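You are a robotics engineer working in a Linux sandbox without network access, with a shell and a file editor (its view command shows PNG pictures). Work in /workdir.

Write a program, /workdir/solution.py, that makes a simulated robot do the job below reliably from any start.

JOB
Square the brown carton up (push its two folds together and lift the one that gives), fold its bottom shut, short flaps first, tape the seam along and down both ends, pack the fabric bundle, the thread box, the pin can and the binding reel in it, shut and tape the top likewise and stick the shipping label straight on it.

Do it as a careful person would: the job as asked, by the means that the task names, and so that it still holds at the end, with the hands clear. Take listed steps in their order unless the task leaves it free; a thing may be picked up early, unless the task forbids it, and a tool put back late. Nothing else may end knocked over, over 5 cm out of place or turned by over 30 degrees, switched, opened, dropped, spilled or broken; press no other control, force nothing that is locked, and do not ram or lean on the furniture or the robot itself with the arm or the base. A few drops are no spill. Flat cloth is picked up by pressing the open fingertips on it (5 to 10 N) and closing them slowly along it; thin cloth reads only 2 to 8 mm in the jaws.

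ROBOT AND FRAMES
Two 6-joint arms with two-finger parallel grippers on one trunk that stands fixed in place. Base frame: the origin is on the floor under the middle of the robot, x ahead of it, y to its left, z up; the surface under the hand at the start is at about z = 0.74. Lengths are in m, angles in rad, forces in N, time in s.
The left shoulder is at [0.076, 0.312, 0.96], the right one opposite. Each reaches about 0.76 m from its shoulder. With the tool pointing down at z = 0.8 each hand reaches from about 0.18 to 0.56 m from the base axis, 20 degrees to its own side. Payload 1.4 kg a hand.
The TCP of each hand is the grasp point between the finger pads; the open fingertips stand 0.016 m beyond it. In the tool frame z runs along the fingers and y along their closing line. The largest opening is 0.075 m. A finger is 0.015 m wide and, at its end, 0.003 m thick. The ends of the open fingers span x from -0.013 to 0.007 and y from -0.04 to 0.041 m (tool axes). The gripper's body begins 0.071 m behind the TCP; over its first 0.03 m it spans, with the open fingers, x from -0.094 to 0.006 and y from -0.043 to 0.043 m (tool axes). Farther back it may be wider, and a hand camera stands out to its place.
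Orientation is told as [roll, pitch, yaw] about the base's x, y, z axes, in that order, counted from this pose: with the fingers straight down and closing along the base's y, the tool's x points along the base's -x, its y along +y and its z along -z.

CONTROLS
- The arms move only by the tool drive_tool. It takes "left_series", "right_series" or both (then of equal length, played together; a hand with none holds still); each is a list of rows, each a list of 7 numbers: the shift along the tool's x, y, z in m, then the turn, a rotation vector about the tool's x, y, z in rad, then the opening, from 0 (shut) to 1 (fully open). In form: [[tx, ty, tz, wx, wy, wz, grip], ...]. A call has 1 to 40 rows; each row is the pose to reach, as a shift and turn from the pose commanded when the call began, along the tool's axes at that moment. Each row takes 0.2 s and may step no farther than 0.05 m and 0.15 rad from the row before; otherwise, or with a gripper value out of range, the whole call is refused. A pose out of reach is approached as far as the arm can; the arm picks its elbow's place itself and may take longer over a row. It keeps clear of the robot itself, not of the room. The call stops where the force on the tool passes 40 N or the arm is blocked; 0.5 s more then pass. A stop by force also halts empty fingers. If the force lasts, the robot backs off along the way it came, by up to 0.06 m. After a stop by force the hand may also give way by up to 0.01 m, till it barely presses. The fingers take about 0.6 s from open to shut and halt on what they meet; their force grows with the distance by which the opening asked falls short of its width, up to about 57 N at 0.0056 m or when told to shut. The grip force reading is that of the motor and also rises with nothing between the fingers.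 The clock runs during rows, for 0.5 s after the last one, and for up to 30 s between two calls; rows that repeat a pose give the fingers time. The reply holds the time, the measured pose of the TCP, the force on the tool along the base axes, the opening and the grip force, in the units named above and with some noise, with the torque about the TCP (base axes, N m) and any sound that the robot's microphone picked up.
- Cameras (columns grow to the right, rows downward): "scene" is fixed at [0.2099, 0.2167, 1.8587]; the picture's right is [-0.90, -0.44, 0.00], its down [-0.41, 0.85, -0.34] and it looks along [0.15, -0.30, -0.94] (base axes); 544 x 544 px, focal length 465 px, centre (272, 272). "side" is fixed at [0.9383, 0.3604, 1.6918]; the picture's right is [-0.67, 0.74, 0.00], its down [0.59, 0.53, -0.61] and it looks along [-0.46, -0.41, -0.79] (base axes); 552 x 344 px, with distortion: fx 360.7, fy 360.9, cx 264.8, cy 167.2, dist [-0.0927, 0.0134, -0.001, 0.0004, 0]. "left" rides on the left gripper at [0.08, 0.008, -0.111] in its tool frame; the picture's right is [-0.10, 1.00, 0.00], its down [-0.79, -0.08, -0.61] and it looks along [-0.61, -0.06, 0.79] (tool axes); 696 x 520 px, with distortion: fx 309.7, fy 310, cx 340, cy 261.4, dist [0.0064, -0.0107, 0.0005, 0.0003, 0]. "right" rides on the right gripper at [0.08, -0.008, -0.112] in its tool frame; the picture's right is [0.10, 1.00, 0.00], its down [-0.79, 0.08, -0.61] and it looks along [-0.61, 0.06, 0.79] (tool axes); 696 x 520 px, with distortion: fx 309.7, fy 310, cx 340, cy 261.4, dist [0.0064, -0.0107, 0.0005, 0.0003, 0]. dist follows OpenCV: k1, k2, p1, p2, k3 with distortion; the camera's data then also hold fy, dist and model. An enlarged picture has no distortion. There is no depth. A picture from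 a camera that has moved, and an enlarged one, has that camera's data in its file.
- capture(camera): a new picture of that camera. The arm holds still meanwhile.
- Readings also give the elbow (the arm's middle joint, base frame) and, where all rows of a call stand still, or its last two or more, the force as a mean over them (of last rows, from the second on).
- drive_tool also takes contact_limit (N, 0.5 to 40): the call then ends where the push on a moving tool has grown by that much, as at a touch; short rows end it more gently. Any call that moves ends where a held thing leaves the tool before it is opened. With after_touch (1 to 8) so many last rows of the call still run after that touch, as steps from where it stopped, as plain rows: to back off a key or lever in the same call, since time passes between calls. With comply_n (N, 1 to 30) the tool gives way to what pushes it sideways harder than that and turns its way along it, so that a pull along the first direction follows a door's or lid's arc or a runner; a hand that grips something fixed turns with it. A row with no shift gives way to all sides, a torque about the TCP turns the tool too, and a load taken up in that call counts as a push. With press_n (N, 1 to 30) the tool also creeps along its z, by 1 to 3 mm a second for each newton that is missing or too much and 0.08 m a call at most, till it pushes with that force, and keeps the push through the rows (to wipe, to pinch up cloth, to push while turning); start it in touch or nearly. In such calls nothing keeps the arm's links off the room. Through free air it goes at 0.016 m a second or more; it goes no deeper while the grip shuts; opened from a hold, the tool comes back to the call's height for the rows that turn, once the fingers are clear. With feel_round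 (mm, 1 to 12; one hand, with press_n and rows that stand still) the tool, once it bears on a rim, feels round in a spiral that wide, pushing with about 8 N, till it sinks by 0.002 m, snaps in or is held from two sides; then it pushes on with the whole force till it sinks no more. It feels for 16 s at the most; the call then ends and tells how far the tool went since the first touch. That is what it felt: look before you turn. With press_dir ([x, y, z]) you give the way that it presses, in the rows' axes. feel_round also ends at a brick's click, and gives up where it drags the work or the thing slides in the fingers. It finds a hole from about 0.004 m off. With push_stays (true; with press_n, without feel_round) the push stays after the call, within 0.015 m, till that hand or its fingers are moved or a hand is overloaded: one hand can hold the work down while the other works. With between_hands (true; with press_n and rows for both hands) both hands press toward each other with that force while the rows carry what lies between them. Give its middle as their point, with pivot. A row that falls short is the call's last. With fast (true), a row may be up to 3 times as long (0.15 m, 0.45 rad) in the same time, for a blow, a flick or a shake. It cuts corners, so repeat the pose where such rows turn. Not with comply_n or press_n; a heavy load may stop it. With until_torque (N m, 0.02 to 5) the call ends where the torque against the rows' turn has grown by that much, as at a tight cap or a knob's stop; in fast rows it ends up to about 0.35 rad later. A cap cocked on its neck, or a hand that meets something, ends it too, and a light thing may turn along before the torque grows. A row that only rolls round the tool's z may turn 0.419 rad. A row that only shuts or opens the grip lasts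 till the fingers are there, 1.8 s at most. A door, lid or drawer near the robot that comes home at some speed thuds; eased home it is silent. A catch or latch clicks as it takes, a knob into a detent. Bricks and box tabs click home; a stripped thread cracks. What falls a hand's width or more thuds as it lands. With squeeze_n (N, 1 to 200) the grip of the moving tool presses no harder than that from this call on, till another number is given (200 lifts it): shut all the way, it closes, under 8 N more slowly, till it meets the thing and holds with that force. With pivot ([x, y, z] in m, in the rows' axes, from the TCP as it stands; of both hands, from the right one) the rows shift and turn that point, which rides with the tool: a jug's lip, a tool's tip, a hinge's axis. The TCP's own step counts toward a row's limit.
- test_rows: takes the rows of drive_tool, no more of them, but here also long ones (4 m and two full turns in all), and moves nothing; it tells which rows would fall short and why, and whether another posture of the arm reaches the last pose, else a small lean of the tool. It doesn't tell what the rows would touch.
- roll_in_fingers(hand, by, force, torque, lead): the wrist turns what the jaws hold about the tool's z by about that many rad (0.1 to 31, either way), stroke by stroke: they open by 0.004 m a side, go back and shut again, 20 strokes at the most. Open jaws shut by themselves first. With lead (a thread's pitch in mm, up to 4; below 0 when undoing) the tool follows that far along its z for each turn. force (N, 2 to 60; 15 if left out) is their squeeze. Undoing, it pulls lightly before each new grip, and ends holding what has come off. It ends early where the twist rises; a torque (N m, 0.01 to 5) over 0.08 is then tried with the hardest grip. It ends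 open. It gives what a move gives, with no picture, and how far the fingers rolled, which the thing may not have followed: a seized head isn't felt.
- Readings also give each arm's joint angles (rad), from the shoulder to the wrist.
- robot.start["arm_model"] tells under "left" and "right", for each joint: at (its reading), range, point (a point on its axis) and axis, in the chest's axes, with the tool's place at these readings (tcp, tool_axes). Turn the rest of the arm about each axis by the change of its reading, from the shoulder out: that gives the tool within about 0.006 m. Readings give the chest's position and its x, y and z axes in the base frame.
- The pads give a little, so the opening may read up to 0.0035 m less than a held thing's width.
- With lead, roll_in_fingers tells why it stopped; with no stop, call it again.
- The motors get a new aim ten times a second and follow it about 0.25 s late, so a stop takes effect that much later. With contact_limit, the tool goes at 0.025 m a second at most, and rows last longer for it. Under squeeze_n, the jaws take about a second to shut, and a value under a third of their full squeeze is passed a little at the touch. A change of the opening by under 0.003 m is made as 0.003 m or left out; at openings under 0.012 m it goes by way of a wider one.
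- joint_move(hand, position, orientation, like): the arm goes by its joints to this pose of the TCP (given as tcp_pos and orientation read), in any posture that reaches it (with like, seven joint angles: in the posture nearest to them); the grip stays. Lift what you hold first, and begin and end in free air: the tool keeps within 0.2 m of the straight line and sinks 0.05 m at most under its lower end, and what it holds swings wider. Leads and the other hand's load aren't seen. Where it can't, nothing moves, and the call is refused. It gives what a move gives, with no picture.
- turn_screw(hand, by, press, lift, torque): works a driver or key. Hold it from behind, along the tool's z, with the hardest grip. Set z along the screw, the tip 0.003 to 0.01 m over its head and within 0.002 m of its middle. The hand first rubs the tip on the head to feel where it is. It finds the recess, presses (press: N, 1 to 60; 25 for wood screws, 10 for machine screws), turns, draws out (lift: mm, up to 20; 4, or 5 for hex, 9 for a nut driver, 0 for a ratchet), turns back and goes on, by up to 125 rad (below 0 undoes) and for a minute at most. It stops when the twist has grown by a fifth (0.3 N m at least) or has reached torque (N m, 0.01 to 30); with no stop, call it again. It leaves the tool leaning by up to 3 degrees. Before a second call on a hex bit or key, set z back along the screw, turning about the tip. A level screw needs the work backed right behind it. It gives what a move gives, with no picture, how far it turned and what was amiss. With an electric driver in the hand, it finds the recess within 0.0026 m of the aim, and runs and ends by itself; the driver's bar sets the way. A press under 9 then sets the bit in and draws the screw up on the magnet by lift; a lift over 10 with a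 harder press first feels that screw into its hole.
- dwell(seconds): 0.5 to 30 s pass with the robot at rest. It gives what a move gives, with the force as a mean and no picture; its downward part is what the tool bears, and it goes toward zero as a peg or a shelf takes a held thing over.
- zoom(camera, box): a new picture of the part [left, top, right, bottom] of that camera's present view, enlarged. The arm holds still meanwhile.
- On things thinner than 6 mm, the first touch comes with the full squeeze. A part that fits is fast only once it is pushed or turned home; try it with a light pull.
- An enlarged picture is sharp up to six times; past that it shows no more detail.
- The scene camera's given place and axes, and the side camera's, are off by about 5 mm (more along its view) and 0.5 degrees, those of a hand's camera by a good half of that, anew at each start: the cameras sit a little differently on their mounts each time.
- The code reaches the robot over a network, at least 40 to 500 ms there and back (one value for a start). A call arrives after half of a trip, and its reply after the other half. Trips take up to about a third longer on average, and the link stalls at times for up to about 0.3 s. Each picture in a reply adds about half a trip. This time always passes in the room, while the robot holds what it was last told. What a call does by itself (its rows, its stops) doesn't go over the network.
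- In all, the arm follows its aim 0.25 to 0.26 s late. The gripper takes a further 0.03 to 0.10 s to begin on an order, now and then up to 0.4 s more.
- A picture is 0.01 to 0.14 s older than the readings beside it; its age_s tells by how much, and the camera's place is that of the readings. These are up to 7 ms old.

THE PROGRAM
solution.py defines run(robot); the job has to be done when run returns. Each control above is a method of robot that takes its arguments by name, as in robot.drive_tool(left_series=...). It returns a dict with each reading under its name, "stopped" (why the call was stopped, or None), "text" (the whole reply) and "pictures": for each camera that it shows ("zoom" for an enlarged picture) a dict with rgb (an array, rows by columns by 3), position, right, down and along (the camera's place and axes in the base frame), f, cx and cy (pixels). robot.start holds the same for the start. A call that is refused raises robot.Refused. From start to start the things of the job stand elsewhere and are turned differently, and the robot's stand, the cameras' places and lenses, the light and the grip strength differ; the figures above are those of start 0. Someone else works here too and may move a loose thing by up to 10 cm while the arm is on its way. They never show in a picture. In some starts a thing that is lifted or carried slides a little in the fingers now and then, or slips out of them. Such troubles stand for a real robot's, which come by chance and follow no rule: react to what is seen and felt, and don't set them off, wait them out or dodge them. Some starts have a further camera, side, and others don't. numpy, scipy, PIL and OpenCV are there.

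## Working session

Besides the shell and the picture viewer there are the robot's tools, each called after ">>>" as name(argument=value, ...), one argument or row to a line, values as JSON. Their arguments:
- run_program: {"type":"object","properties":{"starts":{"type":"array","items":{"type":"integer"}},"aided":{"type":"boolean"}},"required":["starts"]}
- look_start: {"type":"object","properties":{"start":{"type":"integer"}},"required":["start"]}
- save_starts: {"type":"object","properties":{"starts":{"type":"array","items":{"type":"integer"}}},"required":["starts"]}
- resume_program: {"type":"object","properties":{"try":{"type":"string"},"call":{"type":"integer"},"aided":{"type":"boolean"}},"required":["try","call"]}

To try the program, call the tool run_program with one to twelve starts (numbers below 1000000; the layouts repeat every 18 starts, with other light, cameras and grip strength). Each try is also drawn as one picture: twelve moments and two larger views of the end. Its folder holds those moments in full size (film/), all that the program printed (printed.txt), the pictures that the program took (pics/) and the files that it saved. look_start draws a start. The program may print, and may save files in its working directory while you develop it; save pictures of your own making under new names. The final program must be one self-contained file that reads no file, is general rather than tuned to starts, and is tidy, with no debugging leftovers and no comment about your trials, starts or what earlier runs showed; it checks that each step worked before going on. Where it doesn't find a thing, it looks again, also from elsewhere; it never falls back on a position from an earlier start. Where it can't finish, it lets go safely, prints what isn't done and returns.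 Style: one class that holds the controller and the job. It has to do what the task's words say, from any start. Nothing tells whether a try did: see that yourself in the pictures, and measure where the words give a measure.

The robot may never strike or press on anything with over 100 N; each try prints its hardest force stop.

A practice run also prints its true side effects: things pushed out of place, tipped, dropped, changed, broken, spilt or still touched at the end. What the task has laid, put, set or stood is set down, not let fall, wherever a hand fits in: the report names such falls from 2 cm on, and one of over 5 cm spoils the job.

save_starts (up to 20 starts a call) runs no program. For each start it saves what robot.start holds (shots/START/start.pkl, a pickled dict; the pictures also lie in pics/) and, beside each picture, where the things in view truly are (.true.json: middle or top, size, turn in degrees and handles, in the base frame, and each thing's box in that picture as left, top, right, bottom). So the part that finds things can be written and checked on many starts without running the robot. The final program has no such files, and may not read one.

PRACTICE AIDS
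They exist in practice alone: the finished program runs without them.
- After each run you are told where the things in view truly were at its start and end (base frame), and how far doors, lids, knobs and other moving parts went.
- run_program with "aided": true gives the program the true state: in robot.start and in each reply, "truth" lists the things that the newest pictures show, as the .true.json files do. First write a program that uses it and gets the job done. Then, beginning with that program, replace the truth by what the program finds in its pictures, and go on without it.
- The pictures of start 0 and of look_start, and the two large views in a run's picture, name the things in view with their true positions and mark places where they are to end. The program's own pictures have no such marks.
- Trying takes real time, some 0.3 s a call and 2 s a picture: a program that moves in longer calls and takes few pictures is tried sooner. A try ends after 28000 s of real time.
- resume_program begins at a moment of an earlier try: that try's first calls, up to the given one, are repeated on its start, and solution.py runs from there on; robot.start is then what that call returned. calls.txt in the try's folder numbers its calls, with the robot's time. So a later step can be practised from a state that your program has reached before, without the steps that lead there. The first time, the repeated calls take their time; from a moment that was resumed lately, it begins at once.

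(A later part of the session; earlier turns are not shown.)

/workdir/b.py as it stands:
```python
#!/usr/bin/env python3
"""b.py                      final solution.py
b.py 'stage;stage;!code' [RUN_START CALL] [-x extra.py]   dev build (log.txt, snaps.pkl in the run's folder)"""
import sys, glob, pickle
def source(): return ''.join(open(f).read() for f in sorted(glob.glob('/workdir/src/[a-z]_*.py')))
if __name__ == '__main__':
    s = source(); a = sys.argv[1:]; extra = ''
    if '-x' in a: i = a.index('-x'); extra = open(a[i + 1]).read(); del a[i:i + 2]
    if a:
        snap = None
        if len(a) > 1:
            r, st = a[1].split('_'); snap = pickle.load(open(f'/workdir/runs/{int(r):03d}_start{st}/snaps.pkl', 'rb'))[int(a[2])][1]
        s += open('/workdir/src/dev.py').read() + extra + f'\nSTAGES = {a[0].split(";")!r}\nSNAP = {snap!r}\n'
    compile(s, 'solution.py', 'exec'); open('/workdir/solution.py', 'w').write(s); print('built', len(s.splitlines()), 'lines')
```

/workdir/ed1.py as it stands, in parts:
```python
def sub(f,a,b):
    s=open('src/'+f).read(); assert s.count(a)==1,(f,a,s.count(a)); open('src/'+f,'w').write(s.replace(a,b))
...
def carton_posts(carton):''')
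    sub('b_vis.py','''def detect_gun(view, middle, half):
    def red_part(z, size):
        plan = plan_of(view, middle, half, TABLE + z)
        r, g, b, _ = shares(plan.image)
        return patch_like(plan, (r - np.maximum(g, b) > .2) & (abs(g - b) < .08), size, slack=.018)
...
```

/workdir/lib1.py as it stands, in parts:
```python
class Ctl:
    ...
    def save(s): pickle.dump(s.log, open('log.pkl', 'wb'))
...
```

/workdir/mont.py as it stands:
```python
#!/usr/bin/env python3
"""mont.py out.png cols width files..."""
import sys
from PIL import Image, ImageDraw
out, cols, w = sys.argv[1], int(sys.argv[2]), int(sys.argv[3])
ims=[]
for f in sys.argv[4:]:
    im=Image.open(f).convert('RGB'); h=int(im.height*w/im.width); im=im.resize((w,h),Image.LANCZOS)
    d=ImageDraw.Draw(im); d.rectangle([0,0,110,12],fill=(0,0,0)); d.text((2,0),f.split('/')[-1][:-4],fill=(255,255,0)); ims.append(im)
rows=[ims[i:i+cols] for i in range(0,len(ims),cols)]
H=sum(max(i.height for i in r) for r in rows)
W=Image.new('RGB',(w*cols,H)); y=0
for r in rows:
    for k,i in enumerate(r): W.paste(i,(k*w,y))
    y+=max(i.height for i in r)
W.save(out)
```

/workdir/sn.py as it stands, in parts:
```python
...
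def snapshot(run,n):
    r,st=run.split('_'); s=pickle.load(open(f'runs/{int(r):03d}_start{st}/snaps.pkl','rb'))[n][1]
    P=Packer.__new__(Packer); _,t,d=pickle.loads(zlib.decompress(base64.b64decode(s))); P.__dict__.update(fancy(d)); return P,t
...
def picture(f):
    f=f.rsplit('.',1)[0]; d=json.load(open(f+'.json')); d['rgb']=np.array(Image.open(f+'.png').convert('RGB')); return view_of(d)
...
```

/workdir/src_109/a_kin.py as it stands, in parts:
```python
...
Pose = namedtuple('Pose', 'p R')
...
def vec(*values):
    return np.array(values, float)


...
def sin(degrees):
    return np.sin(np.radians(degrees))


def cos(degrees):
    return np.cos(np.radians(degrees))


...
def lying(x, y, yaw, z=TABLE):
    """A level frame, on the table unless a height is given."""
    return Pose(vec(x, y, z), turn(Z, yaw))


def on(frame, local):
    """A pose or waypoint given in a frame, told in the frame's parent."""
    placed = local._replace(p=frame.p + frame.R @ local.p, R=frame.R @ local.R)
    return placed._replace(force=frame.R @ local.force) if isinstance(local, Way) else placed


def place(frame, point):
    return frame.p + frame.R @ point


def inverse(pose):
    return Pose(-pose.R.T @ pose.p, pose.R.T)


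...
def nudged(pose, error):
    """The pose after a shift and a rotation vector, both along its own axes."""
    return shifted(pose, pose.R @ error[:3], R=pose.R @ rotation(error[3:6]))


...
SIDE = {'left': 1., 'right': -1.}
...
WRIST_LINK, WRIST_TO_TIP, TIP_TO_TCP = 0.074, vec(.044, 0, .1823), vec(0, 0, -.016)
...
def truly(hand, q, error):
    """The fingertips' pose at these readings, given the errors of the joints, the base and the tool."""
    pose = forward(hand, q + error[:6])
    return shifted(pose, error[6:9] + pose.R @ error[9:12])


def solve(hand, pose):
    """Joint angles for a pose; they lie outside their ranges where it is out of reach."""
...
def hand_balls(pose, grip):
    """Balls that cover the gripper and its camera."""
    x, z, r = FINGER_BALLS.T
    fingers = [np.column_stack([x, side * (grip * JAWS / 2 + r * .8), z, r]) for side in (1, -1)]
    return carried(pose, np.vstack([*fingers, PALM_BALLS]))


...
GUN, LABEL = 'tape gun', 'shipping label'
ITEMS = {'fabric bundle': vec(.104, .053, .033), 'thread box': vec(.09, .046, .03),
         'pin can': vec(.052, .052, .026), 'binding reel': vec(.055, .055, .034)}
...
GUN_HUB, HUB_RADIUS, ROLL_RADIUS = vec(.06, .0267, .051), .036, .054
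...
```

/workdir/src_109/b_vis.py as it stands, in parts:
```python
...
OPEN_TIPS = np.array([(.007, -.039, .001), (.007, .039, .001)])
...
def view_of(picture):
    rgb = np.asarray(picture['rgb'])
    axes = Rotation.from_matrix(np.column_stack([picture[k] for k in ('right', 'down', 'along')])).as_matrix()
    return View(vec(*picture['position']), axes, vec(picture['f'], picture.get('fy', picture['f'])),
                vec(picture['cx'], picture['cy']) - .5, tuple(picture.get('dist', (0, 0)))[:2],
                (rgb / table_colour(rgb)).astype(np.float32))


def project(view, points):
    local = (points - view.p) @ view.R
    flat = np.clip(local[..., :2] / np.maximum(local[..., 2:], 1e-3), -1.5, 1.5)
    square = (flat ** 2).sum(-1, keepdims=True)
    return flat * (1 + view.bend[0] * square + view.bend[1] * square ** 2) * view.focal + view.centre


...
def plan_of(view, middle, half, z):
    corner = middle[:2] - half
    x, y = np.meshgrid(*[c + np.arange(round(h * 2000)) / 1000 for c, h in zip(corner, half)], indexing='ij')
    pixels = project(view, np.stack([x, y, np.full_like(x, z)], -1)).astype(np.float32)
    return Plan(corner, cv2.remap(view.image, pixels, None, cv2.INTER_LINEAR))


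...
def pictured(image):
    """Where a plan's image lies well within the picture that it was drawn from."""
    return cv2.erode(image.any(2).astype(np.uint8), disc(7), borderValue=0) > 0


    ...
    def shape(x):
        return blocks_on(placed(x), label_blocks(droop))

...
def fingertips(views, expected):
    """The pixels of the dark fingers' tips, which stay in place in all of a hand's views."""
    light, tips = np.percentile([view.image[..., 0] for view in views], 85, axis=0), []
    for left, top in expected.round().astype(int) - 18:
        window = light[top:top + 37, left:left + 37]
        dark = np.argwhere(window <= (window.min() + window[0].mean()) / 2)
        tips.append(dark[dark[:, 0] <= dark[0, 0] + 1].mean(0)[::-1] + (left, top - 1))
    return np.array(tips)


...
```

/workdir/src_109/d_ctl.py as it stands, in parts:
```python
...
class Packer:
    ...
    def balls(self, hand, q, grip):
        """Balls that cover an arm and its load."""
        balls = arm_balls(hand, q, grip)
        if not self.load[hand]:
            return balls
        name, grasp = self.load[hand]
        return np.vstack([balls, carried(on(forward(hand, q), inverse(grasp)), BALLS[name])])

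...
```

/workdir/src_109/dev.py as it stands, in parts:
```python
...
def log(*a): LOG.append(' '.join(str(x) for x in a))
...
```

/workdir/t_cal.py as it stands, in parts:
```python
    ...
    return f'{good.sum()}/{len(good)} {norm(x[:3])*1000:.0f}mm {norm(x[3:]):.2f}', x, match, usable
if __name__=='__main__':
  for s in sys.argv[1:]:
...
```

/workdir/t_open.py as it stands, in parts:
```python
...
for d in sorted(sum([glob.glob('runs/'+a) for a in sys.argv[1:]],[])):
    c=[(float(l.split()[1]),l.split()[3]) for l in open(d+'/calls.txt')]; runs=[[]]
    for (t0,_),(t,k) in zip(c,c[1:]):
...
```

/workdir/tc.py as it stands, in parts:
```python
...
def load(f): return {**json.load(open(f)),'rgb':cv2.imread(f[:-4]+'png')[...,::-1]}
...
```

```bash
cd /workdir && export OMP_NUM_THREADS=1 && cat t_cal.py | head -50; cat > t_tip.py <<'E'
import glob, json, pickle, sys, numpy as np
from PIL import Image
import b
exec(b.source())
def pic(f):
    d=json.load(open(f[:-4]+'.json')); d['rgb']=np.array(Image.open(f).convert('RGB')); return view_of(d)
MOUNT={'left':Pose(vec(.08,.008,-.111)+TIP_TO_TCP,Rotation.from_matrix(np.column_stack([[-0.10, 1.00, 0.00],[-0.79, -0.08, -0.61],[-0.61, -0.06, 0.79]])).as_matrix()),
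'right':Pose(vec(.08,-.008,-.112)+TIP_TO_TCP,Rotation.from_matrix(np.column_stack([[0.10, 1.00, 0.00],[-0.79, 0.08, -0.61],[-0.61, 0.06, 0.79]])).as_matrix())}
if __name__=='__main__':
  tiles=[]
  for d in sorted(glob.glob('runs/'+sys.argv[1])):
    out=d[5:]
    for h in SIDE:
        fs=sorted(glob.glob(f'{d}/pics/*_{h}.png'))[1:9]
        vs=[pic(f)._replace(**MOUNT[h]._asdict()) for f in fs]
        e=project(vs[0],OPEN_TIPS); t=fingertips(vs,e)
        out+=f' {h[0]} '+str((t-e).round().astype(int).tolist())
        light=np.percentile([v.image[...,0] for v in vs],85,axis=0)
        for (l,tp),q in zip(e.round().astype(int)-30,t):
            w=np.repeat(np.clip(light[tp:tp+61,l:l+61]*200,0,255).astype(np.uint8)[...,None],3,2)
            w[int(round(q[1]-tp)),int(round(q[0]-l))]=(255,0,0); tiles.append(w)
    print(out)
  n=len(tiles)//12*12 or 4
  c=min(12,n)
  Image.fromarray(np.vstack([np.hstack(tiles[i:i+c]) for i in range(0,n,c)])).resize((c*61*2,n//c*61*2),Image.NEAREST).save('v/m.png')
E
python3 t_tip.py '109_*'
```

```text
from sn import *
import sys
def setup(d):
    fs=sorted(glob.glob(d+'/pics/*.png')); P=Packer.__new__(Packer)
    z=[f for f in fs if 'zoom' in f]; hands=[f for f in fs if ('left' in f or 'right' in f) and '000_' not in f][:16]
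    whole=picture(d+'/pics/000_scene.png'); P.edge=table_edge(plan_of(whole,*WORKTOP,TABLE))
    zs=[f for f in z if f>hands[-1]][:3]; v=picture(zs[0])
    px=np.dstack(np.indices(v.image.shape[:2])[::-1]).astype(float); us=(P.over_table(ground(v,px,TABLE))>.008).astype(np.uint8)
    c=ground(v,vec(*v.image.shape[1::-1])/2,TABLE)
    P.carton,fit=fit_carton(v,[on_its_side(c[0],c[1],y,2) for y in range(-60,61,5)],us,.2)
    return P,fit,zs,hands
def detail(P,view,reaches):
    blocks = panels(P.carton)
    shape=lambda x: blocks_on(on(view, inverse(nudged(view, x))), blocks)
    usable = cv2.morphologyEx(bare(view.image).astype(np.uint8), cv2.MORPH_DILATE, disc(5))
    x, match = fit_outline(view, shape, vec(.02, .02, .02, .08, .08, .08), *card_edges(view), usable, reaches)
    good = abs(misses(view, edge_points(shape(x)), match)) < 1.5
    return f'{good.sum()}/{len(good)} {norm(x[:3])*1000:.0f}mm {norm(x[3:]):.2f}', x, match, usable
if __name__=='__main__':
  for s in sys.argv[1:]:
    d=glob.glob(f'runs/0*_start{s}')[-1]; P,fit,zs,hands=setup(d); print(s,mm(P.carton.p),round(heading(P.carton)),round(fit,2))
    print([(f[-12:-4],detail(P,picture(f),(6,3,3))[0]) for f in zs[:2]])
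    print([(f.split('/')[-1][:5],detail(P,picture(f),(36,24,14,7,3,3))[0]) for f in hands])
109_start300 l [[-7, 0], [-3, 0]] r [[-1, -2], [1, -2]]
109_start301 l [[1, -1], [1, 0]] r [[4, -1], [0, -3]]
109_start302 l [[4, 4], [4, 5]] r [[-2, 1], [-2, 0]]
109_start303 l [[4, 2], [5, 3]] r [[8, 5], [9, 5]]
109_start304 l [[-6, -2], [-2, -1]] r [[4, 11], [2, 10]]
109_start305 l [[8, -2], [11, -2]] r [[-3, 7], [11, 7]]
109_start306 l [[7, 1], [3, 1]] r [[2, 14], [0, 12]]
109_start307 l [[10, 1], [9, 2]] r [[-5, 2], [1, 2]]
109_start308 l [[-2, 6], [-3, 7]] r [[-9, 8], [-10, 7]]
109_start309 l [[-2, 3], [4, 4]] r [[-3, 0], [1, 0]]
109_start310 l [[-1, 17], [2, 17]] r [[-7, -1], [3, 0]]
109_start311 l [[-2, 6], [-2, 7]] r [[7, 2], [8, 1]]
```

View /workdir/v/m.png

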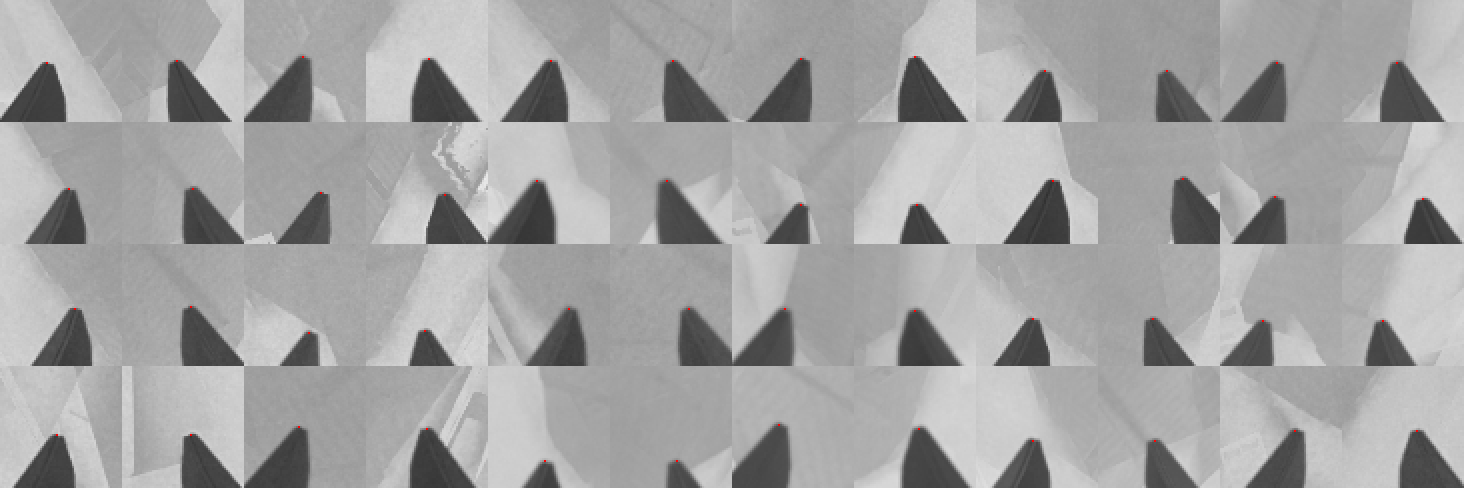

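```bash
cd /workdir && export OMP_NUM_THREADS=1 && cat sn.py && python3 - <<'E'
from ed1 import sub
sub('b_vis.py','''    for left, top in expected.round().astype(int) - 18:
        window = light[top:top + 37, left:left + 37]
        dark = np.argwhere(window <= (window.min() + window[0].mean()) / 2)
''','''    for left, top in expected.round().astype(int) - 45:
        window = light[top:top + 101, left:left + 91]
        mask = np.uint8(window <= (np.percentile(window, 1) + window[0].mean()) / 2)
        _, parts, sizes, _ = cv2.connectedComponentsWithStats(mask)
        dark = np.argwhere(parts == 1 + sizes[1:, cv2.CC_STAT_AREA].argmax())
''')
E
cat > t_tip2.py <<'E'
from t_tip import *
import final_109 as old, base64, zlib
S=pickle.load(open('runs/110_start310/snaps.pkl','rb'))
k=[k for k,v in S.items() if v[0]=='calibrate'][0]
d=pickle.loads(zlib.decompress(base64.b64decode(S[k][1])))[2]['mount']['left'][1]
m=Pose(np.array(d[0][1]),np.array(d[1][1]))
vs=[pic(f)._replace(**m._asdict()) for f in sorted(glob.glob('runs/110_start310/pics/*_left.png'))[1:9]]
e=project(vs[0],OPEN_TIPS); print('310 old',(old.fingertips(vs,e)-e).round(1).tolist(),'new',(fingertips(vs,e)-e).round(1).tolist())
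D=[];O=[]
for d in sorted(glob.glob('runs/09[3-8]_*')+glob.glob('runs/10[019]_*')):
    for h in SIDE:
        fs=sorted(glob.glob(f'{d}/pics/*_{h}.png'))[1:9]
        if len(fs)<8: continue
        vs=[pic(f)._replace(**MOUNT[h]._asdict()) for f in fs]
        e=project(vs[0],OPEN_TIPS); t=fingertips(vs,e); o=old.fingertips(vs,t)
        D.append(t-o); O.append(t-e)
        if abs(t-o).max()>1.6: print(d,h,(t-o).round(1).tolist())
D=np.array(D);O=np.array(O); print(len(D),D.mean(0),D.std(0),O.min(0),O.max(0))
E
python3 t_tip2.py
```

```text
import b; exec(b.source()+open('src/dev.py').read())
def snapshot(run,n):
    r,st=run.split('_'); s=pickle.load(open(f'runs/{int(r):03d}_start{st}/snaps.pkl','rb'))[n][1]
    P=Packer.__new__(Packer); _,t,d=pickle.loads(zlib.decompress(base64.b64decode(s))); P.__dict__.update(fancy(d)); return P,t
import json, glob
from PIL import Image
def picture(f):
    f=f.rsplit('.',1)[0]; d=json.load(open(f+'.json')); d['rgb']=np.array(Image.open(f+'.png').convert('RGB')); return view_of(d)
def blockgap(balls,blk):
    ax=np.array([unit(v) for v in blk[1:]]); h=norm(blk[1:]); d=abs((balls[:,:3]-blk[0])@ax.T)-h
    return (norm(np.maximum(d,0))-balls[:,3])
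def overviews(d):
    """all overviews (4 tiles) of a run folder: {number of last tile: view}"""
    fs=sorted(glob.glob(d+'/pics/*_zoom.json')); js=[json.load(open(f)) for f in fs]; f0=json.load(open(d+'/pics/000_scene.json')); out={}; i=0
    while i+3<len(js):
        if all(abs(j['f']/f0['f']-js[i]['f']/f0['f'])<1e-3 for j in js[i:i+4]) and abs(js[i]['cx']-f0['cx']*js[i]['f']/f0['f'])<2 and abs(js[i]['cy']-f0['cy']*js[i]['f']/f0['f'])<2 and js[i+1]['cx']<js[i]['cx']-99 and js[i+2]['cy']<js[i]['cy']-99:
            out[int(fs[i+3].split('/')[-1][:3])]=(lambda i=i: view_of({**js[i],'rgb':np.vstack([np.hstack([np.array(Image.open(fs[k][:-4]+'png').convert('RGB')) for k in (r,r+1)]) for r in (i,i+2)])})); i+=4
        else: i+=1
    return outTraceback (most recent call last):
  File "/workdir/t_tip2.py", line 4, in <module>
    k=[k for k,v in S.items() if v[0]=='calibrate'][0]
      ~~~~~~~~~~~~~~~~~~~~~~~~~~~~~~~~~~~~~~~~~~~~~^^^
IndexError: list index out of range
```

```bash
cd /workdir && P=runs/109_start308/pics; python3 mont.py v/m.png 3 440 $P/573_zoom.png $P/575_right.png $P/582_right.png $P/594_zoom.png $P/597_right.png $P/000_scene.png
```

```text
(no output)
```

View /workdir/v/m.png

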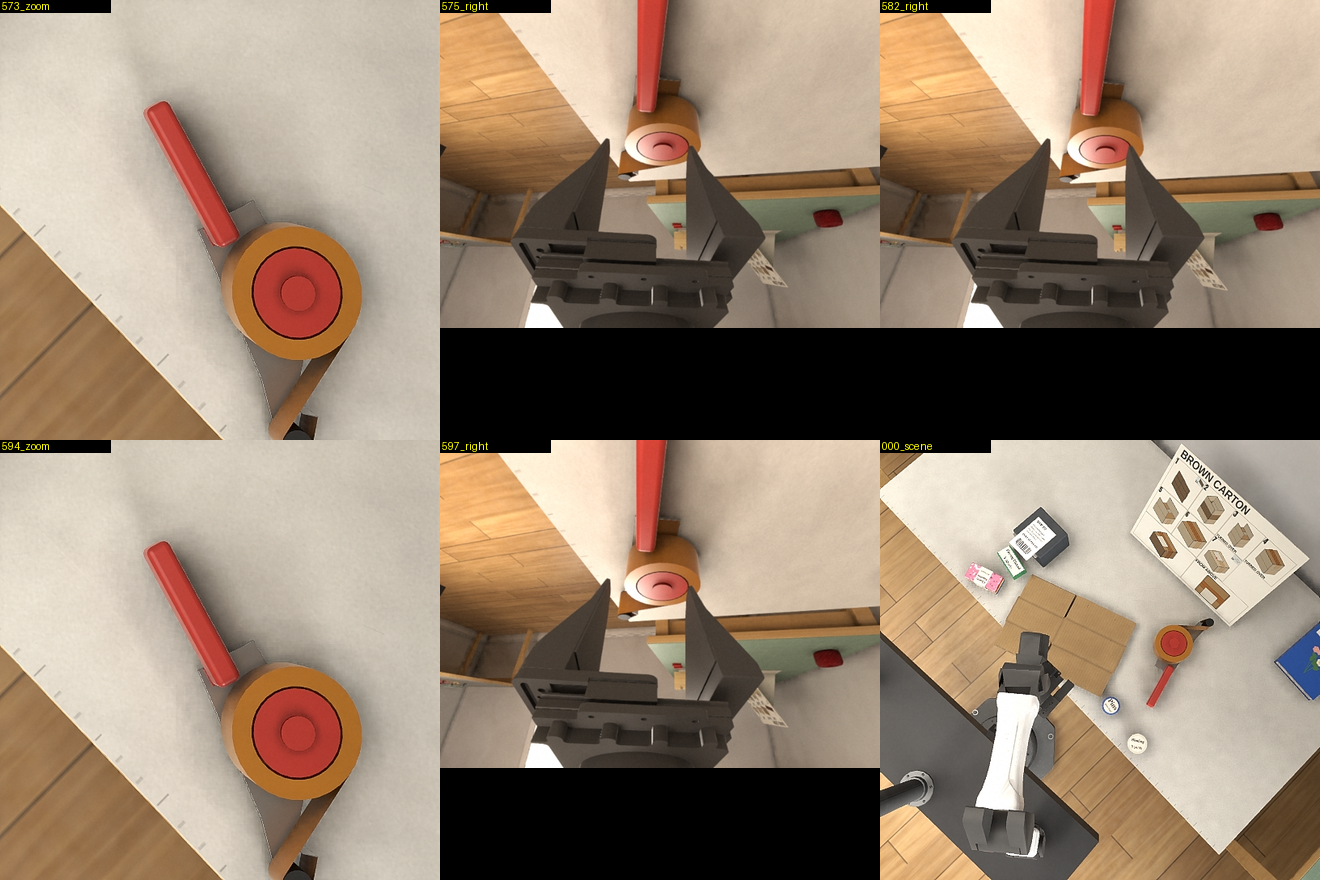

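```bash
cd /workdir && export OMP_NUM_THREADS=1 && sed -i "s/k=\[k for k,v in S.items() if v\[0\]=='calibrate'\]\[0\]/k=min(S)/" t_tip2.py && python3 t_tip2.py; cat > x10.py <<'E'

_lk2 = likeness
def likeness(known, seen, usable):
    pickle.dump((known, seen, usable), open(f'like{N[0]}.pkl', 'wb')); return _lk2(known, seen, usable)
E
python3 b.py "!job(self,stop='open_carton');!STOP.__setitem__(0,None);!job(self,'put_gun_back')" -x x10.py; grep -n "def moving_grasps" -B32 -A12 src/c_way.py; grep -n "def hand_balls" -B12 -A22 src/a_kin.py
```

```text
310 old [[9.8, -18.7], [4.3, 16.9]] new [[-1.6, 19.5], [3.8, 18.7]]
186 [[ 0.0009883   0.00611987]
 [-0.00222134  0.00300855]] [[0.16668712 0.22201894]
 [0.16689803 0.18542576]] [[-10.86634856  -5.76154817]
 [-11.86317737  -6.2895384 ]] [[10.56858557 17.26875486]
 [13.76514135 16.95221984]]
built 2314 lines
129-    return on(frame, Way(vec(x, 0, z) - inward * (.108 + gap), R, 0, (inward + Z * .1) * push))
130-
131-
132-def item_grasp(name, yaw, lean):
133-    """The jaws round an item's upper part."""
134-    R = turn(Z, yaw) @ DOWN @ turn(Y, lean)
135-    return Way(Z * (ITEMS[name][2] - .016) - (R @ TIP_TO_TCP) * vec(.5, .5, 0), R, 1)
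136-
137-
138-def lowering(carton, name, grasp):
139-    """Waypoints that take an item from over the open flaps down to its slot."""
140-    hand, (x, y, lean) = HANDLER[name], SLOTS[name]
141-    way = on(lying(0, y, 90 * SIDE[hand] - bearing(grasp.R[:, 0]), 4 * CARD - HALF_HEIGHT), grasp)
142-    return [above(hand, on(carton, Way(way.p + X * x * share, turn(Y, -lean) @ way.R)), height)
143-            for share, height in ((0, .18), (0, .12), (.5, .08), (1, .045), (1, .002))]
144-
145-
146-def gun_grasp(lean, for_taping=False):
147-    """The jaws round the gun's handle; for taping, the camera lies over the roll."""
148-    R = pointing(vec(sin(lean), 0, -cos(lean)), X if for_taping else -X)
149-    return Way(vec(-.022 if for_taping else -.04, 0, GUN_MIDDLE) - R @ TIP_TO_TCP, R, .8)
150-
151-
152-def item_grasps(name, *leans):
153-    return [item_grasp(name, yaw, lean) for lean in leans for yaw in range(0, 360, 30 if name in DRUMS else 180)]
154-
155-
156-def working_grasps(name):
157-    """The grasps with which the gun can tape, or the hand with an item fits into the carton."""
158-    return [gun_grasp(15, True)] if name == GUN else item_grasps(name, 11)
159-
160-
161:def moving_grasps(name):
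162-    """The grasps with which a thing can be moved about the table."""
163-    return [gun_grasp(lean) for lean in (15, 25, 35, 0)] if name == GUN else item_grasps(name, 12, -12, -28)
164-
165-
166-def end_grasps():
167-    """The jaws round the end of the gun's handle, from the side of its hub or of its plate."""
168-    tools = [turn(X, side) @ gun_grasp(lean, camera_ahead).R for lean in (0, 15, -15, 30, -30, 45)
169-             for side in (0, 180) for camera_ahead in (False, True) if camera_ahead or lean >= 0]
170-    return [Way(HANDLE_END - R @ TIP_TO_TCP, R, 1) for R in tools]
171-
172-
173-def reclining(spot, grasp):
191-        if margin(hand, leant) > .06:
192-            return leant
193-    return way
194-
195-
196-FINGER_BALLS = np.array([(0, -.004, .004), (-.004, -.02, .007), (-.008, -.036, .011), (-.028, -.036, .008),
197-                         (-.008, -.064, .015), (-.035, -.061, .014), (-.06, -.068, .013), (-.082, -.074, .011)])
198-PALM_BALLS = np.array([(x, y, -.091, .014) for x in (-.005, -.031, -.057, -.083) for y in (-.032, 0, .032)]
199-                      + [(-.044, 0, z, .033) for z in (-.121, -.151, -.182, -.216)]
200-                      + [(x, 0, -.134, .007) for x in (0, .025, .05, .075)] + [(.092, 0, -.136, .016)])
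201-
202-
203:def hand_balls(pose, grip):
204-    """Balls that cover the gripper and its camera."""
205-    x, z, r = FINGER_BALLS.T
206-    fingers = [np.column_stack([x, side * (grip * JAWS / 2 + r * .8), z, r]) for side in (1, -1)]
207-    return carried(pose, np.vstack([*fingers, PALM_BALLS]))
208-
209-
210-def arm_balls(hand, q, grip):
211-    """Balls that cover the whole arm."""
212-    pose, (_, shoulder, elbow, knuckle, wrist, _), axes = chain(hand, q)
213-    links = [(*(shoulder + (elbow - shoulder) * t), .04) for t in (.5, .75, 1)]
214-    links += [(*(elbow + (knuckle - elbow) * t), .033) for t in np.arange(1, 6) / 6]
215-    links += [(*knuckle, .045), (*(knuckle + wrist) / 2, .035)]
216-    links += [(*(wrist + axes[4] * SIDE[hand] * d), .032) for d in (.035, .068)]
217-    return np.vstack([hand_balls(pose, grip), links])
218-
219-
220-def ball_gap(a, b):
221-    return (norm(a[:, None, :3] - b[None, :, :3]) - a[:, None, 3] - b[None, :, 3]).min()
222-
223-
224-def level_gap(a, b):
225-    return ball_gap(a * vec(1, 1, 0, 1), b * vec(1, 1, 0, 1))
```

>>> run_program(
  starts=[308],
  aided=true,
)

```text
start 308: the program ran to its end; ended at 200 s after 130 calls; force stops 0; side effects: none; picture: runs/111_start308/film.png
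truly, at the start (base frame, m): brown carton middle [0.49, 0.083, 0.742], turned -75.0 degrees; fabric bundle middle [0.476, 0.303, 0.756], turned 105.0 degrees; brown carton inside top [0.454, 0.073, 0.821], turned -75.0 degrees; thread box middle [0.567, 0.275, 0.755], turned -106.0 degrees; pin can middle [0.44, -0.234, 0.753], turned -104.0 degrees; binding reel middle [0.41, -0.359, 0.757], turned -60.0 degrees; shipping label middle [0.651, 0.254, 0.815], turned -96.0 degrees; brown carton back bottom flap middle [0.451, -0.09, 0.751], turned to 0.0 degrees (shut 90.0, open 0.0); brown carton front bottom flap middle [0.41, 0.061, 0.742], turned to 0.0 degrees (shut 90.0, open 0.0); brown carton left bottom flap middle [0.408, 0.084, 0.748], turned to 0.0 degrees (shut 90.0, open 0.0); brown carton back wall middle [0.532, -0.068, 0.751], turned to 178.0 degrees (shut 90.0, open 0.0); brown carton left wall middle [0.484, 0.105, 0.748], turned to 2.0 degrees (shut 90.0, open 0.0); brown carton back top flap middle [0.612, -0.046, 0.751], turned to 0.0 degrees (shut 90.0, open 0.0); brown carton front top flap middle [0.571, 0.105, 0.742], turned to 0.0 degrees (shut 90.0, open 0.0); brown carton left top flap middle [0.561, 0.126, 0.748], turned to 0.0 degrees (shut 90.0, open 0.0); red tape gun middle [0.658, -0.269, 0.769], turned 12.0 degrees
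truly, at the end (base frame, m): brown carton middle [0.49, 0.083, 0.742], turned -75.0 degrees; fabric bundle middle [0.485, 0.376, 0.756], turned 89.0 degrees; brown carton inside top [0.454, 0.073, 0.821], turned -75.0 degrees; thread box middle [0.567, 0.275, 0.755], turned -106.0 degrees; pin can middle [0.577, -0.405, 0.753], turned 46.0 degrees; binding reel middle [0.41, -0.359, 0.757], turned -60.0 degrees; shipping label middle [0.651, 0.254, 0.815], turned -96.0 degrees; red tape gun middle [0.485, -0.467, 0.769], turned -112.0 degrees
truly, parts that move: brown carton back bottom flap turns from 90 (shut) to 0 (open) degrees: 0 at the start, 0 to 0 on the way, 0 at the end; brown carton front bottom flap turns from 90 (shut) to 0 (open) degrees: 0 at the start, 0 to 0 on the way, 0 at the end; brown carton left bottom flap turns from 90 (shut) to 0 (open) degrees: 0 at the start, 0 to 0 on the way, 0 at the end; brown carton back wall turns from 90 (shut) to 0 (open) degrees: 178 at the start, 178 to 178 on the way, 178 at the end; brown carton left wall turns from 90 (shut) to 0 (open) degrees: 2 at the start, 2 to 2 on the way, 2 at the end; brown carton back top flap turns from 90 (shut) to 0 (open) degrees: 0 at the start, 0 to 0 on the way, 0 at the end; brown carton front top flap turns from 90 (shut) to 0 (open) degrees: 0 at the start, 0 to 0 on the way, 0 at the end; brown carton left top flap turns from 90 (shut) to 0 (open) degrees: 0 at the start, 0 to 0 on the way, 0 at the end
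put_gun_back 106 the tape gun has moved
Trying again, as the tape gun has moved.
put_gun_back 113 the tape gun has moved
Trying again, as the tape gun has moved.
put_gun_back 120 the tape gun has moved
Trying again, as the tape gun has moved.
put_gun_back 127 the tape gun has moved
Stopped, as the tape gun has moved. Still to do: put the tape gun back.
```

```bash
cd /workdir && export OMP_NUM_THREADS=1 && grep "like\|CAL" runs/111_start308/log.txt; python3 - <<'E'
import pickle, glob, numpy as np
from PIL import Image
T=[]
for f in sorted(glob.glob('runs/111_start308/like*.pkl'),key=lambda f:int(f.split('like')[1][:-4])):
    k,s,u=pickle.load(open(f,'rb'))
    if len(k)<80: continue
    K=np.zeros_like(s); K[24:-24,24:-24]=k
    T.append(np.vstack([K,s*(.5+.5*u[...,None])]))
Image.fromarray(np.clip(np.hstack(T[:3])*190,0,255).astype(np.uint8)).resize((132*3*3,132*2*3)).save('v/m.png')
E
```

```text
  CAL [-1.  -0.8  1.   2.   0.1 -3. ][6 -3 -4 -1 -1 0] [-0.1  0.1  0.4 -2.5 -0.5 -0.5][-9 2 4 -2 0 0] [ 0.    -0.002  0.011  0.005  0.003 -0.003] 3s
64   like 0.77 [-2 0 0]
77   like 0.93 [-4 -4 0]
90   like 0.84 [4 -4 0]
106   like 0.26 [-8 -16 0]
113   like 0.28 [-8 -16 0]
120   like 0.27 [-8 -16 0]
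127   like 0.27 [-8 -12 0]
```

View /workdir/v/m.png

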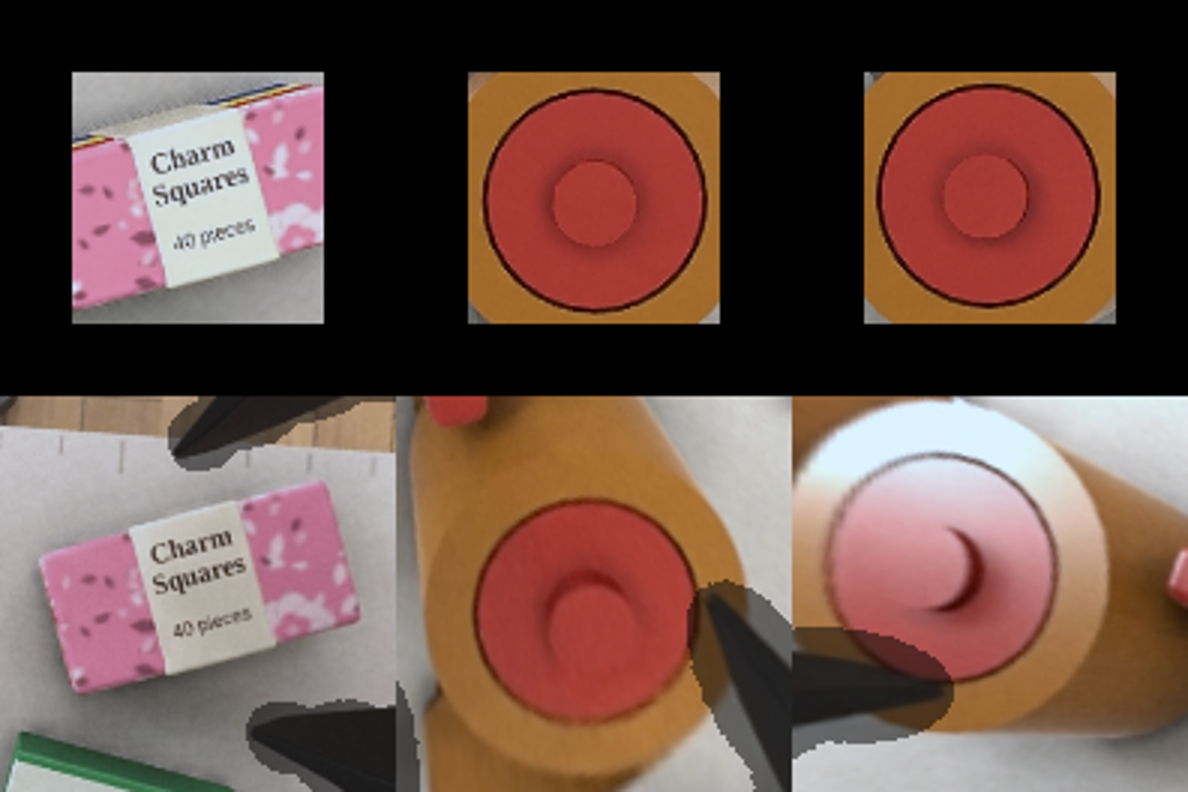

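```bash
cd /workdir && cat t_like.py; grep -h "  like" runs/0[89]*/log.txt runs/10*/log.txt | awk '{print $3}' | sort -n | uniq -c | awk '{printf "%s:%s ",$2,$1}'
```

```text
from sn import *
d='runs/094_start213/pics/'; name='fabric bundle'
for z,h in (('364_zoom','366_left'),('353_zoom','355_left')):
    v=picture(d+z+'.png'); hv=picture(d+h+'.png')
    before=detect(name,v,vec(.47,.417,.74),vec(.2,.2))
    middle = place(before, Z * ITEMS[name][2]); half=np.full(2, round(.4 * ITEMS[name][0], 3))
    known=plan_of(v,middle,half,middle[2]); seen=plan_of(hv,middle,half+.024,middle[2]).image
    print('black share',1-known.image.any(2).mean(), likeness(known.image,seen,seen.mean(2)>.45), 'direct', detect(name,hv,before.p,vec(.12,.12)))
k=np.zeros_like(seen); k[24:-24,24:-24]=known.image
Image.fromarray((np.clip(np.hstack([k,seen])*170,0,255)).astype(np.uint8)).resize((792,396)).save('v/m.png')
0.00:8 0.31:2 0.32:1 0.33:1 0.37:2 0.38:1 0.40:2 0.41:2 0.42:5 0.43:1 0.44:1 0.45:2 0.46:1 0.48:2 0.49:1 0.50:2 0.51:6 0.52:3 0.53:6 0.54:1 0.55:3 0.56:3 0.57:6 0.58:3 0.59:4 0.60:4 0.61:3 0.62:4 0.63:2 0.64:10 0.65:8 0.66:8 0.67:6 0.68:7 0.69:12 0.70:12 0.71:7 0.72:9 0.73:12 0.74:17 0.75:11 0.76:25 0.77:13 0.78:16 0.79:15 0.80:17 0.81:13 0.82:18 0.83:15 0.84:17 0.85:17 0.86:19 0.87:17 0.88:22 0.89:13 0.90:24 0.91:21 0.92:15 0.93:21 0.94:9 0.95:5 0.96:2 0.98:3 
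```

```bash
cd /workdir && export OMP_NUM_THREADS=1 && cat > t_like2.py <<'E'
from sn import *
import re, os
out=[]
for d in sorted(glob.glob('runs/08[3-9]_*')+glob.glob('runs/09*_*')+glob.glob('runs/1*_*')):
    if not os.path.exists(d+'/log.txt'): continue
    L=open(d+'/log.txt').read().splitlines()
    if not any(' CAL ' in l for l in L): continue
    calls=[int(l.split()[0]) for l in open(d+'/calls.txt') if 'zoom' in l or 'capture' in l]
    fs=[f for f in sorted(glob.glob(d+'/pics/*.png')) if '/000_' not in f]
    if len(fs)!=len(calls): print('skip',d,len(fs),len(calls)); continue
    F=dict(zip(calls,fs)); run=d[5:].replace('start',''); S=sorted(pickle.load(open(d+'/snaps.pkl','rb')))
    try: P0=snapshot(run,S[0])[0]; P=snapshot(run,S[-1])[0]
    except Exception as e: print('skip',d,repr(e)); continue
    last=None
    for l in L:
        m=re.match(r'(\d+)   SEEN (\w+ \w+) \[(-?\d+) (-?\d+)\] y(-?\d+)',l)
        if m: last=m
        k=re.match(r'(\d+)   like ([\d.]+) \[(-?\d+) (-?\d+)',l)
        if k and last:
            name=last[2]; pose=lying(int(last[3])/1000,int(last[4])/1000,int(last[5]))
            if name==GUN: pose=on(pose,lying(-.03,-.018,0,0))
            zf,hf=F[int(last[1])],F[int(k[1])]; last=None
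            if 'zoom' not in zf or name==LABEL: continue
            hand='left' if 'left' in hf else 'right'
            v=nudged(picture(zf),P.scene_error); hv=picture(hf)
            q=solve(hand,on(Pose(*hv[:2]),inverse(P0.mount[hand]))); tool=truly(hand,q,P.arm_error[hand])
            hv=hv._replace(**on(tool,P.mount[hand])._asdict())
            mask=np.ones(hv.image.shape[:2],np.uint8); balls=hand_balls(tool,.8 if name==GUN else 1); dep=(balls[:,:3]-hv.p)@hv.R[:,2]
            for px,de,r in zip(project(hv,balls[:,:3]),dep,balls[:,3]):
                if de>.07: cv2.circle(mask,tuple(map(int,px)),int((r+.003)*hv.focal[0]/de)+6,0,-1)
            middle=place(pose,GUN_HUB if name==GUN else Z*ITEMS[name][2]); half=np.full(2,.042 if name==GUN else round(.4*ITEMS[name][0],3))
            out.append((run,int(k[1]),name,float(k[2]),(int(k[3]),int(k[4])),plan_of(v,middle,half,middle[2]).image.astype(np.float16),plan_of(hv,middle,half+.104,middle[2]).image.astype(np.float16),plan_of(hv._replace(image=mask),middle,half+.104,middle[2]).image>0))
pickle.dump(out,open('v/likes.pkl','wb')); print(len(out))
E
python3 t_like2.py
```

```text
274
```

```bash
cd /workdir && export OMP_NUM_THREADS=1 && cat > t_like3.py <<'E'
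import b; exec(b.source())
import pickle, sys
D=pickle.load(open('v/likes.pkl','rb'))
def flat(image,mask,s,keep=0):
    m=np.float32(mask); 
    glow=cv2.GaussianBlur(image.mean(2)*m,(0,0),s)/(cv2.GaussianBlur(m,(0,0),s)+1e-6)
    return image-glow[...,None]+1
def like2(k,s,u,sig):
    v=pictured(k); return likeness(flat(k,v,sig)*v[...,None],flat(s,u,sig),u)
rng=np.random.default_rng(0); R=[]
for run,n,name,sc,sh,k,s,u in D:
    k=np.float32(k); s=np.float32(s); w=len(k)+48
    cut=lambda a,i,j: a[80+i:80+i+w,80+j:80+j+w]
    a=rng.uniform(0,6.28); r=rng.uniform(40,80); o=(int(r*np.cos(a)),int(r*np.sin(a)))
    row=[]
    for f in (likeness,lambda *a: like2(*a,10),lambda *a: like2(*a,5)):
        p=f(k,cut(s,0,0),cut(u,0,0)); q=f(k,cut(s,*o),cut(u,*o)); row.append((p[0],q[0],*p[1][:2]*1000))
    R.append((run,n,name,sc,sh,np.array(row)))
pickle.dump(R,open('v/likes_r.pkl','wb'))
for name in [GUN,*ITEMS]:
    A=np.array([r[5] for r in R if r[2]==name and r[3]>.38])
    print(name,len(A),'pos 0/3/10/50%',np.percentile(A[:,:,0],[0,3,10,50],axis=0).T.round(2).tolist(),'neg 75/90/100',np.percentile(A[:,:,1],[75,90,100],axis=0).T.round(2).tolist())
for r in R:
    if r[3]<.5 or r[5][:,0].min()<.45 or np.ptp(r[5][:,2:],axis=0).max()>4: print(r[:5],r[5][:,[0,2,3]].round(2).tolist())
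E
time python3 t_like3.py
```

```text
tape gun 129 pos 0/3/10/50% [[0.41, 0.48, 0.56, 0.76], [0.49, 0.51, 0.63, 0.78], [0.57, 0.61, 0.69, 0.79]] neg 75/90/100 [[0.0, 0.16, 0.38], [0.05, 0.15, 0.31], [0.0, 0.11, 0.35]]
fabric bundle 43 pos 0/3/10/50% [[0.42, 0.73, 0.77, 0.87], [0.54, 0.85, 0.88, 0.93], [0.65, 0.87, 0.89, 0.93]] neg 75/90/100 [[0.18, 0.36, 0.53], [0.2, 0.27, 0.41], [0.27, 0.31, 0.38]]
thread box 24 pos 0/3/10/50% [[0.65, 0.65, 0.67, 0.84], [0.8, 0.82, 0.85, 0.91], [0.82, 0.83, 0.85, 0.9]] neg 75/90/100 [[0.0, 0.29, 0.79], [0.27, 0.43, 0.52], [0.31, 0.36, 0.42]]
pin can 42 pos 0/3/10/50% [[0.86, 0.88, 0.9, 0.93], [0.83, 0.85, 0.87, 0.93], [0.77, 0.83, 0.85, 0.9]] neg 75/90/100 [[0.27, 0.47, 0.53], [0.24, 0.45, 0.6], [0.21, 0.43, 0.58]]
binding reel 29 pos 0/3/10/50% [[0.7, 0.74, 0.82, 0.93], [0.87, 0.87, 0.91, 0.94], [0.85, 0.87, 0.9, 0.95]] neg 75/90/100 [[0.29, 0.49, 0.53], [0.15, 0.45, 0.57], [0.1, 0.24, 0.5]]
('084_28', 91, 'tape gun', 0.42, (-14, -8)) [[0.43, -12.0, -6.0], [0.5, -10.0, -4.0], [0.57, -10.0, -4.0]]
('084_48', 96, 'tape gun', 0.42, (0, -2)) [[0.43, 0.0, -2.0], [0.52, 0.0, -2.0], [0.59, 0.0, -2.0]]
('089_114', 77, 'tape gun', 0.48, (2, -2)) [[0.52, 4.0, 0.0], [0.63, 4.0, 2.0], [0.71, 4.0, 2.0]]
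('090_114', 179, 'fabric bundle', 0.41, (-4, -2)) [[0.42, -4.0, -2.0], [0.54, -4.0, -2.0], [0.65, -4.0, -2.0]]
('092_14', 108, 'binding reel', 0.0, (24, -4)) [[0.0, 12.0, 24.0], [0.0, -24.0, 24.0], [0.0, -24.0, 24.0]]
('099_259', 105, 'tape gun', 0.4, (-6, -8)) [[0.41, -6.0, -6.0], [0.49, -6.0, -6.0], [0.57, -6.0, -6.0]]
('102_268', 83, 'thread box', 0.86, (-2, 6)) [[0.86, -2.0, 10.0], [0.92, -4.0, 2.0], [0.94, -4.0, 2.0]]
('102_270', 64, 'fabric bundle', 0.0, (24, 6)) [[0.0, 24.0, 6.0], [0.0, 24.0, 4.0], [0.49, 20.0, -12.0]]
('106_266', 70, 'pin can', 0.0, (-24, -18)) [[0.0, 24.0, 8.0], [0.07, -14.0, -8.0], [0.0, -14.0, -24.0]]
('111_308', 106, 'tape gun', 0.26, (-8, -16)) [[0.25, -8.0, -16.0], [0.39, -6.0, -14.0], [0.34, -6.0, -14.0]]
('111_308', 113, 'tape gun', 0.28, (-8, -16)) [[0.27, -6.0, -14.0], [0.44, -6.0, -14.0], [0.41, -6.0, -14.0]]
('111_308', 120, 'tape gun', 0.27, (-8, -16)) [[0.27, -8.0, -16.0], [0.42, -8.0, -16.0], [0.37, -8.0, -16.0]]
('111_308', 127, 'tape gun', 0.27, (-8, -12)) [[0.26, -8.0, -14.0], [0.42, -8.0, -14.0], [0.39, -8.0, -14.0]]
real	3m31.198s
user	3m30.970s
sys	0m0.184s
```

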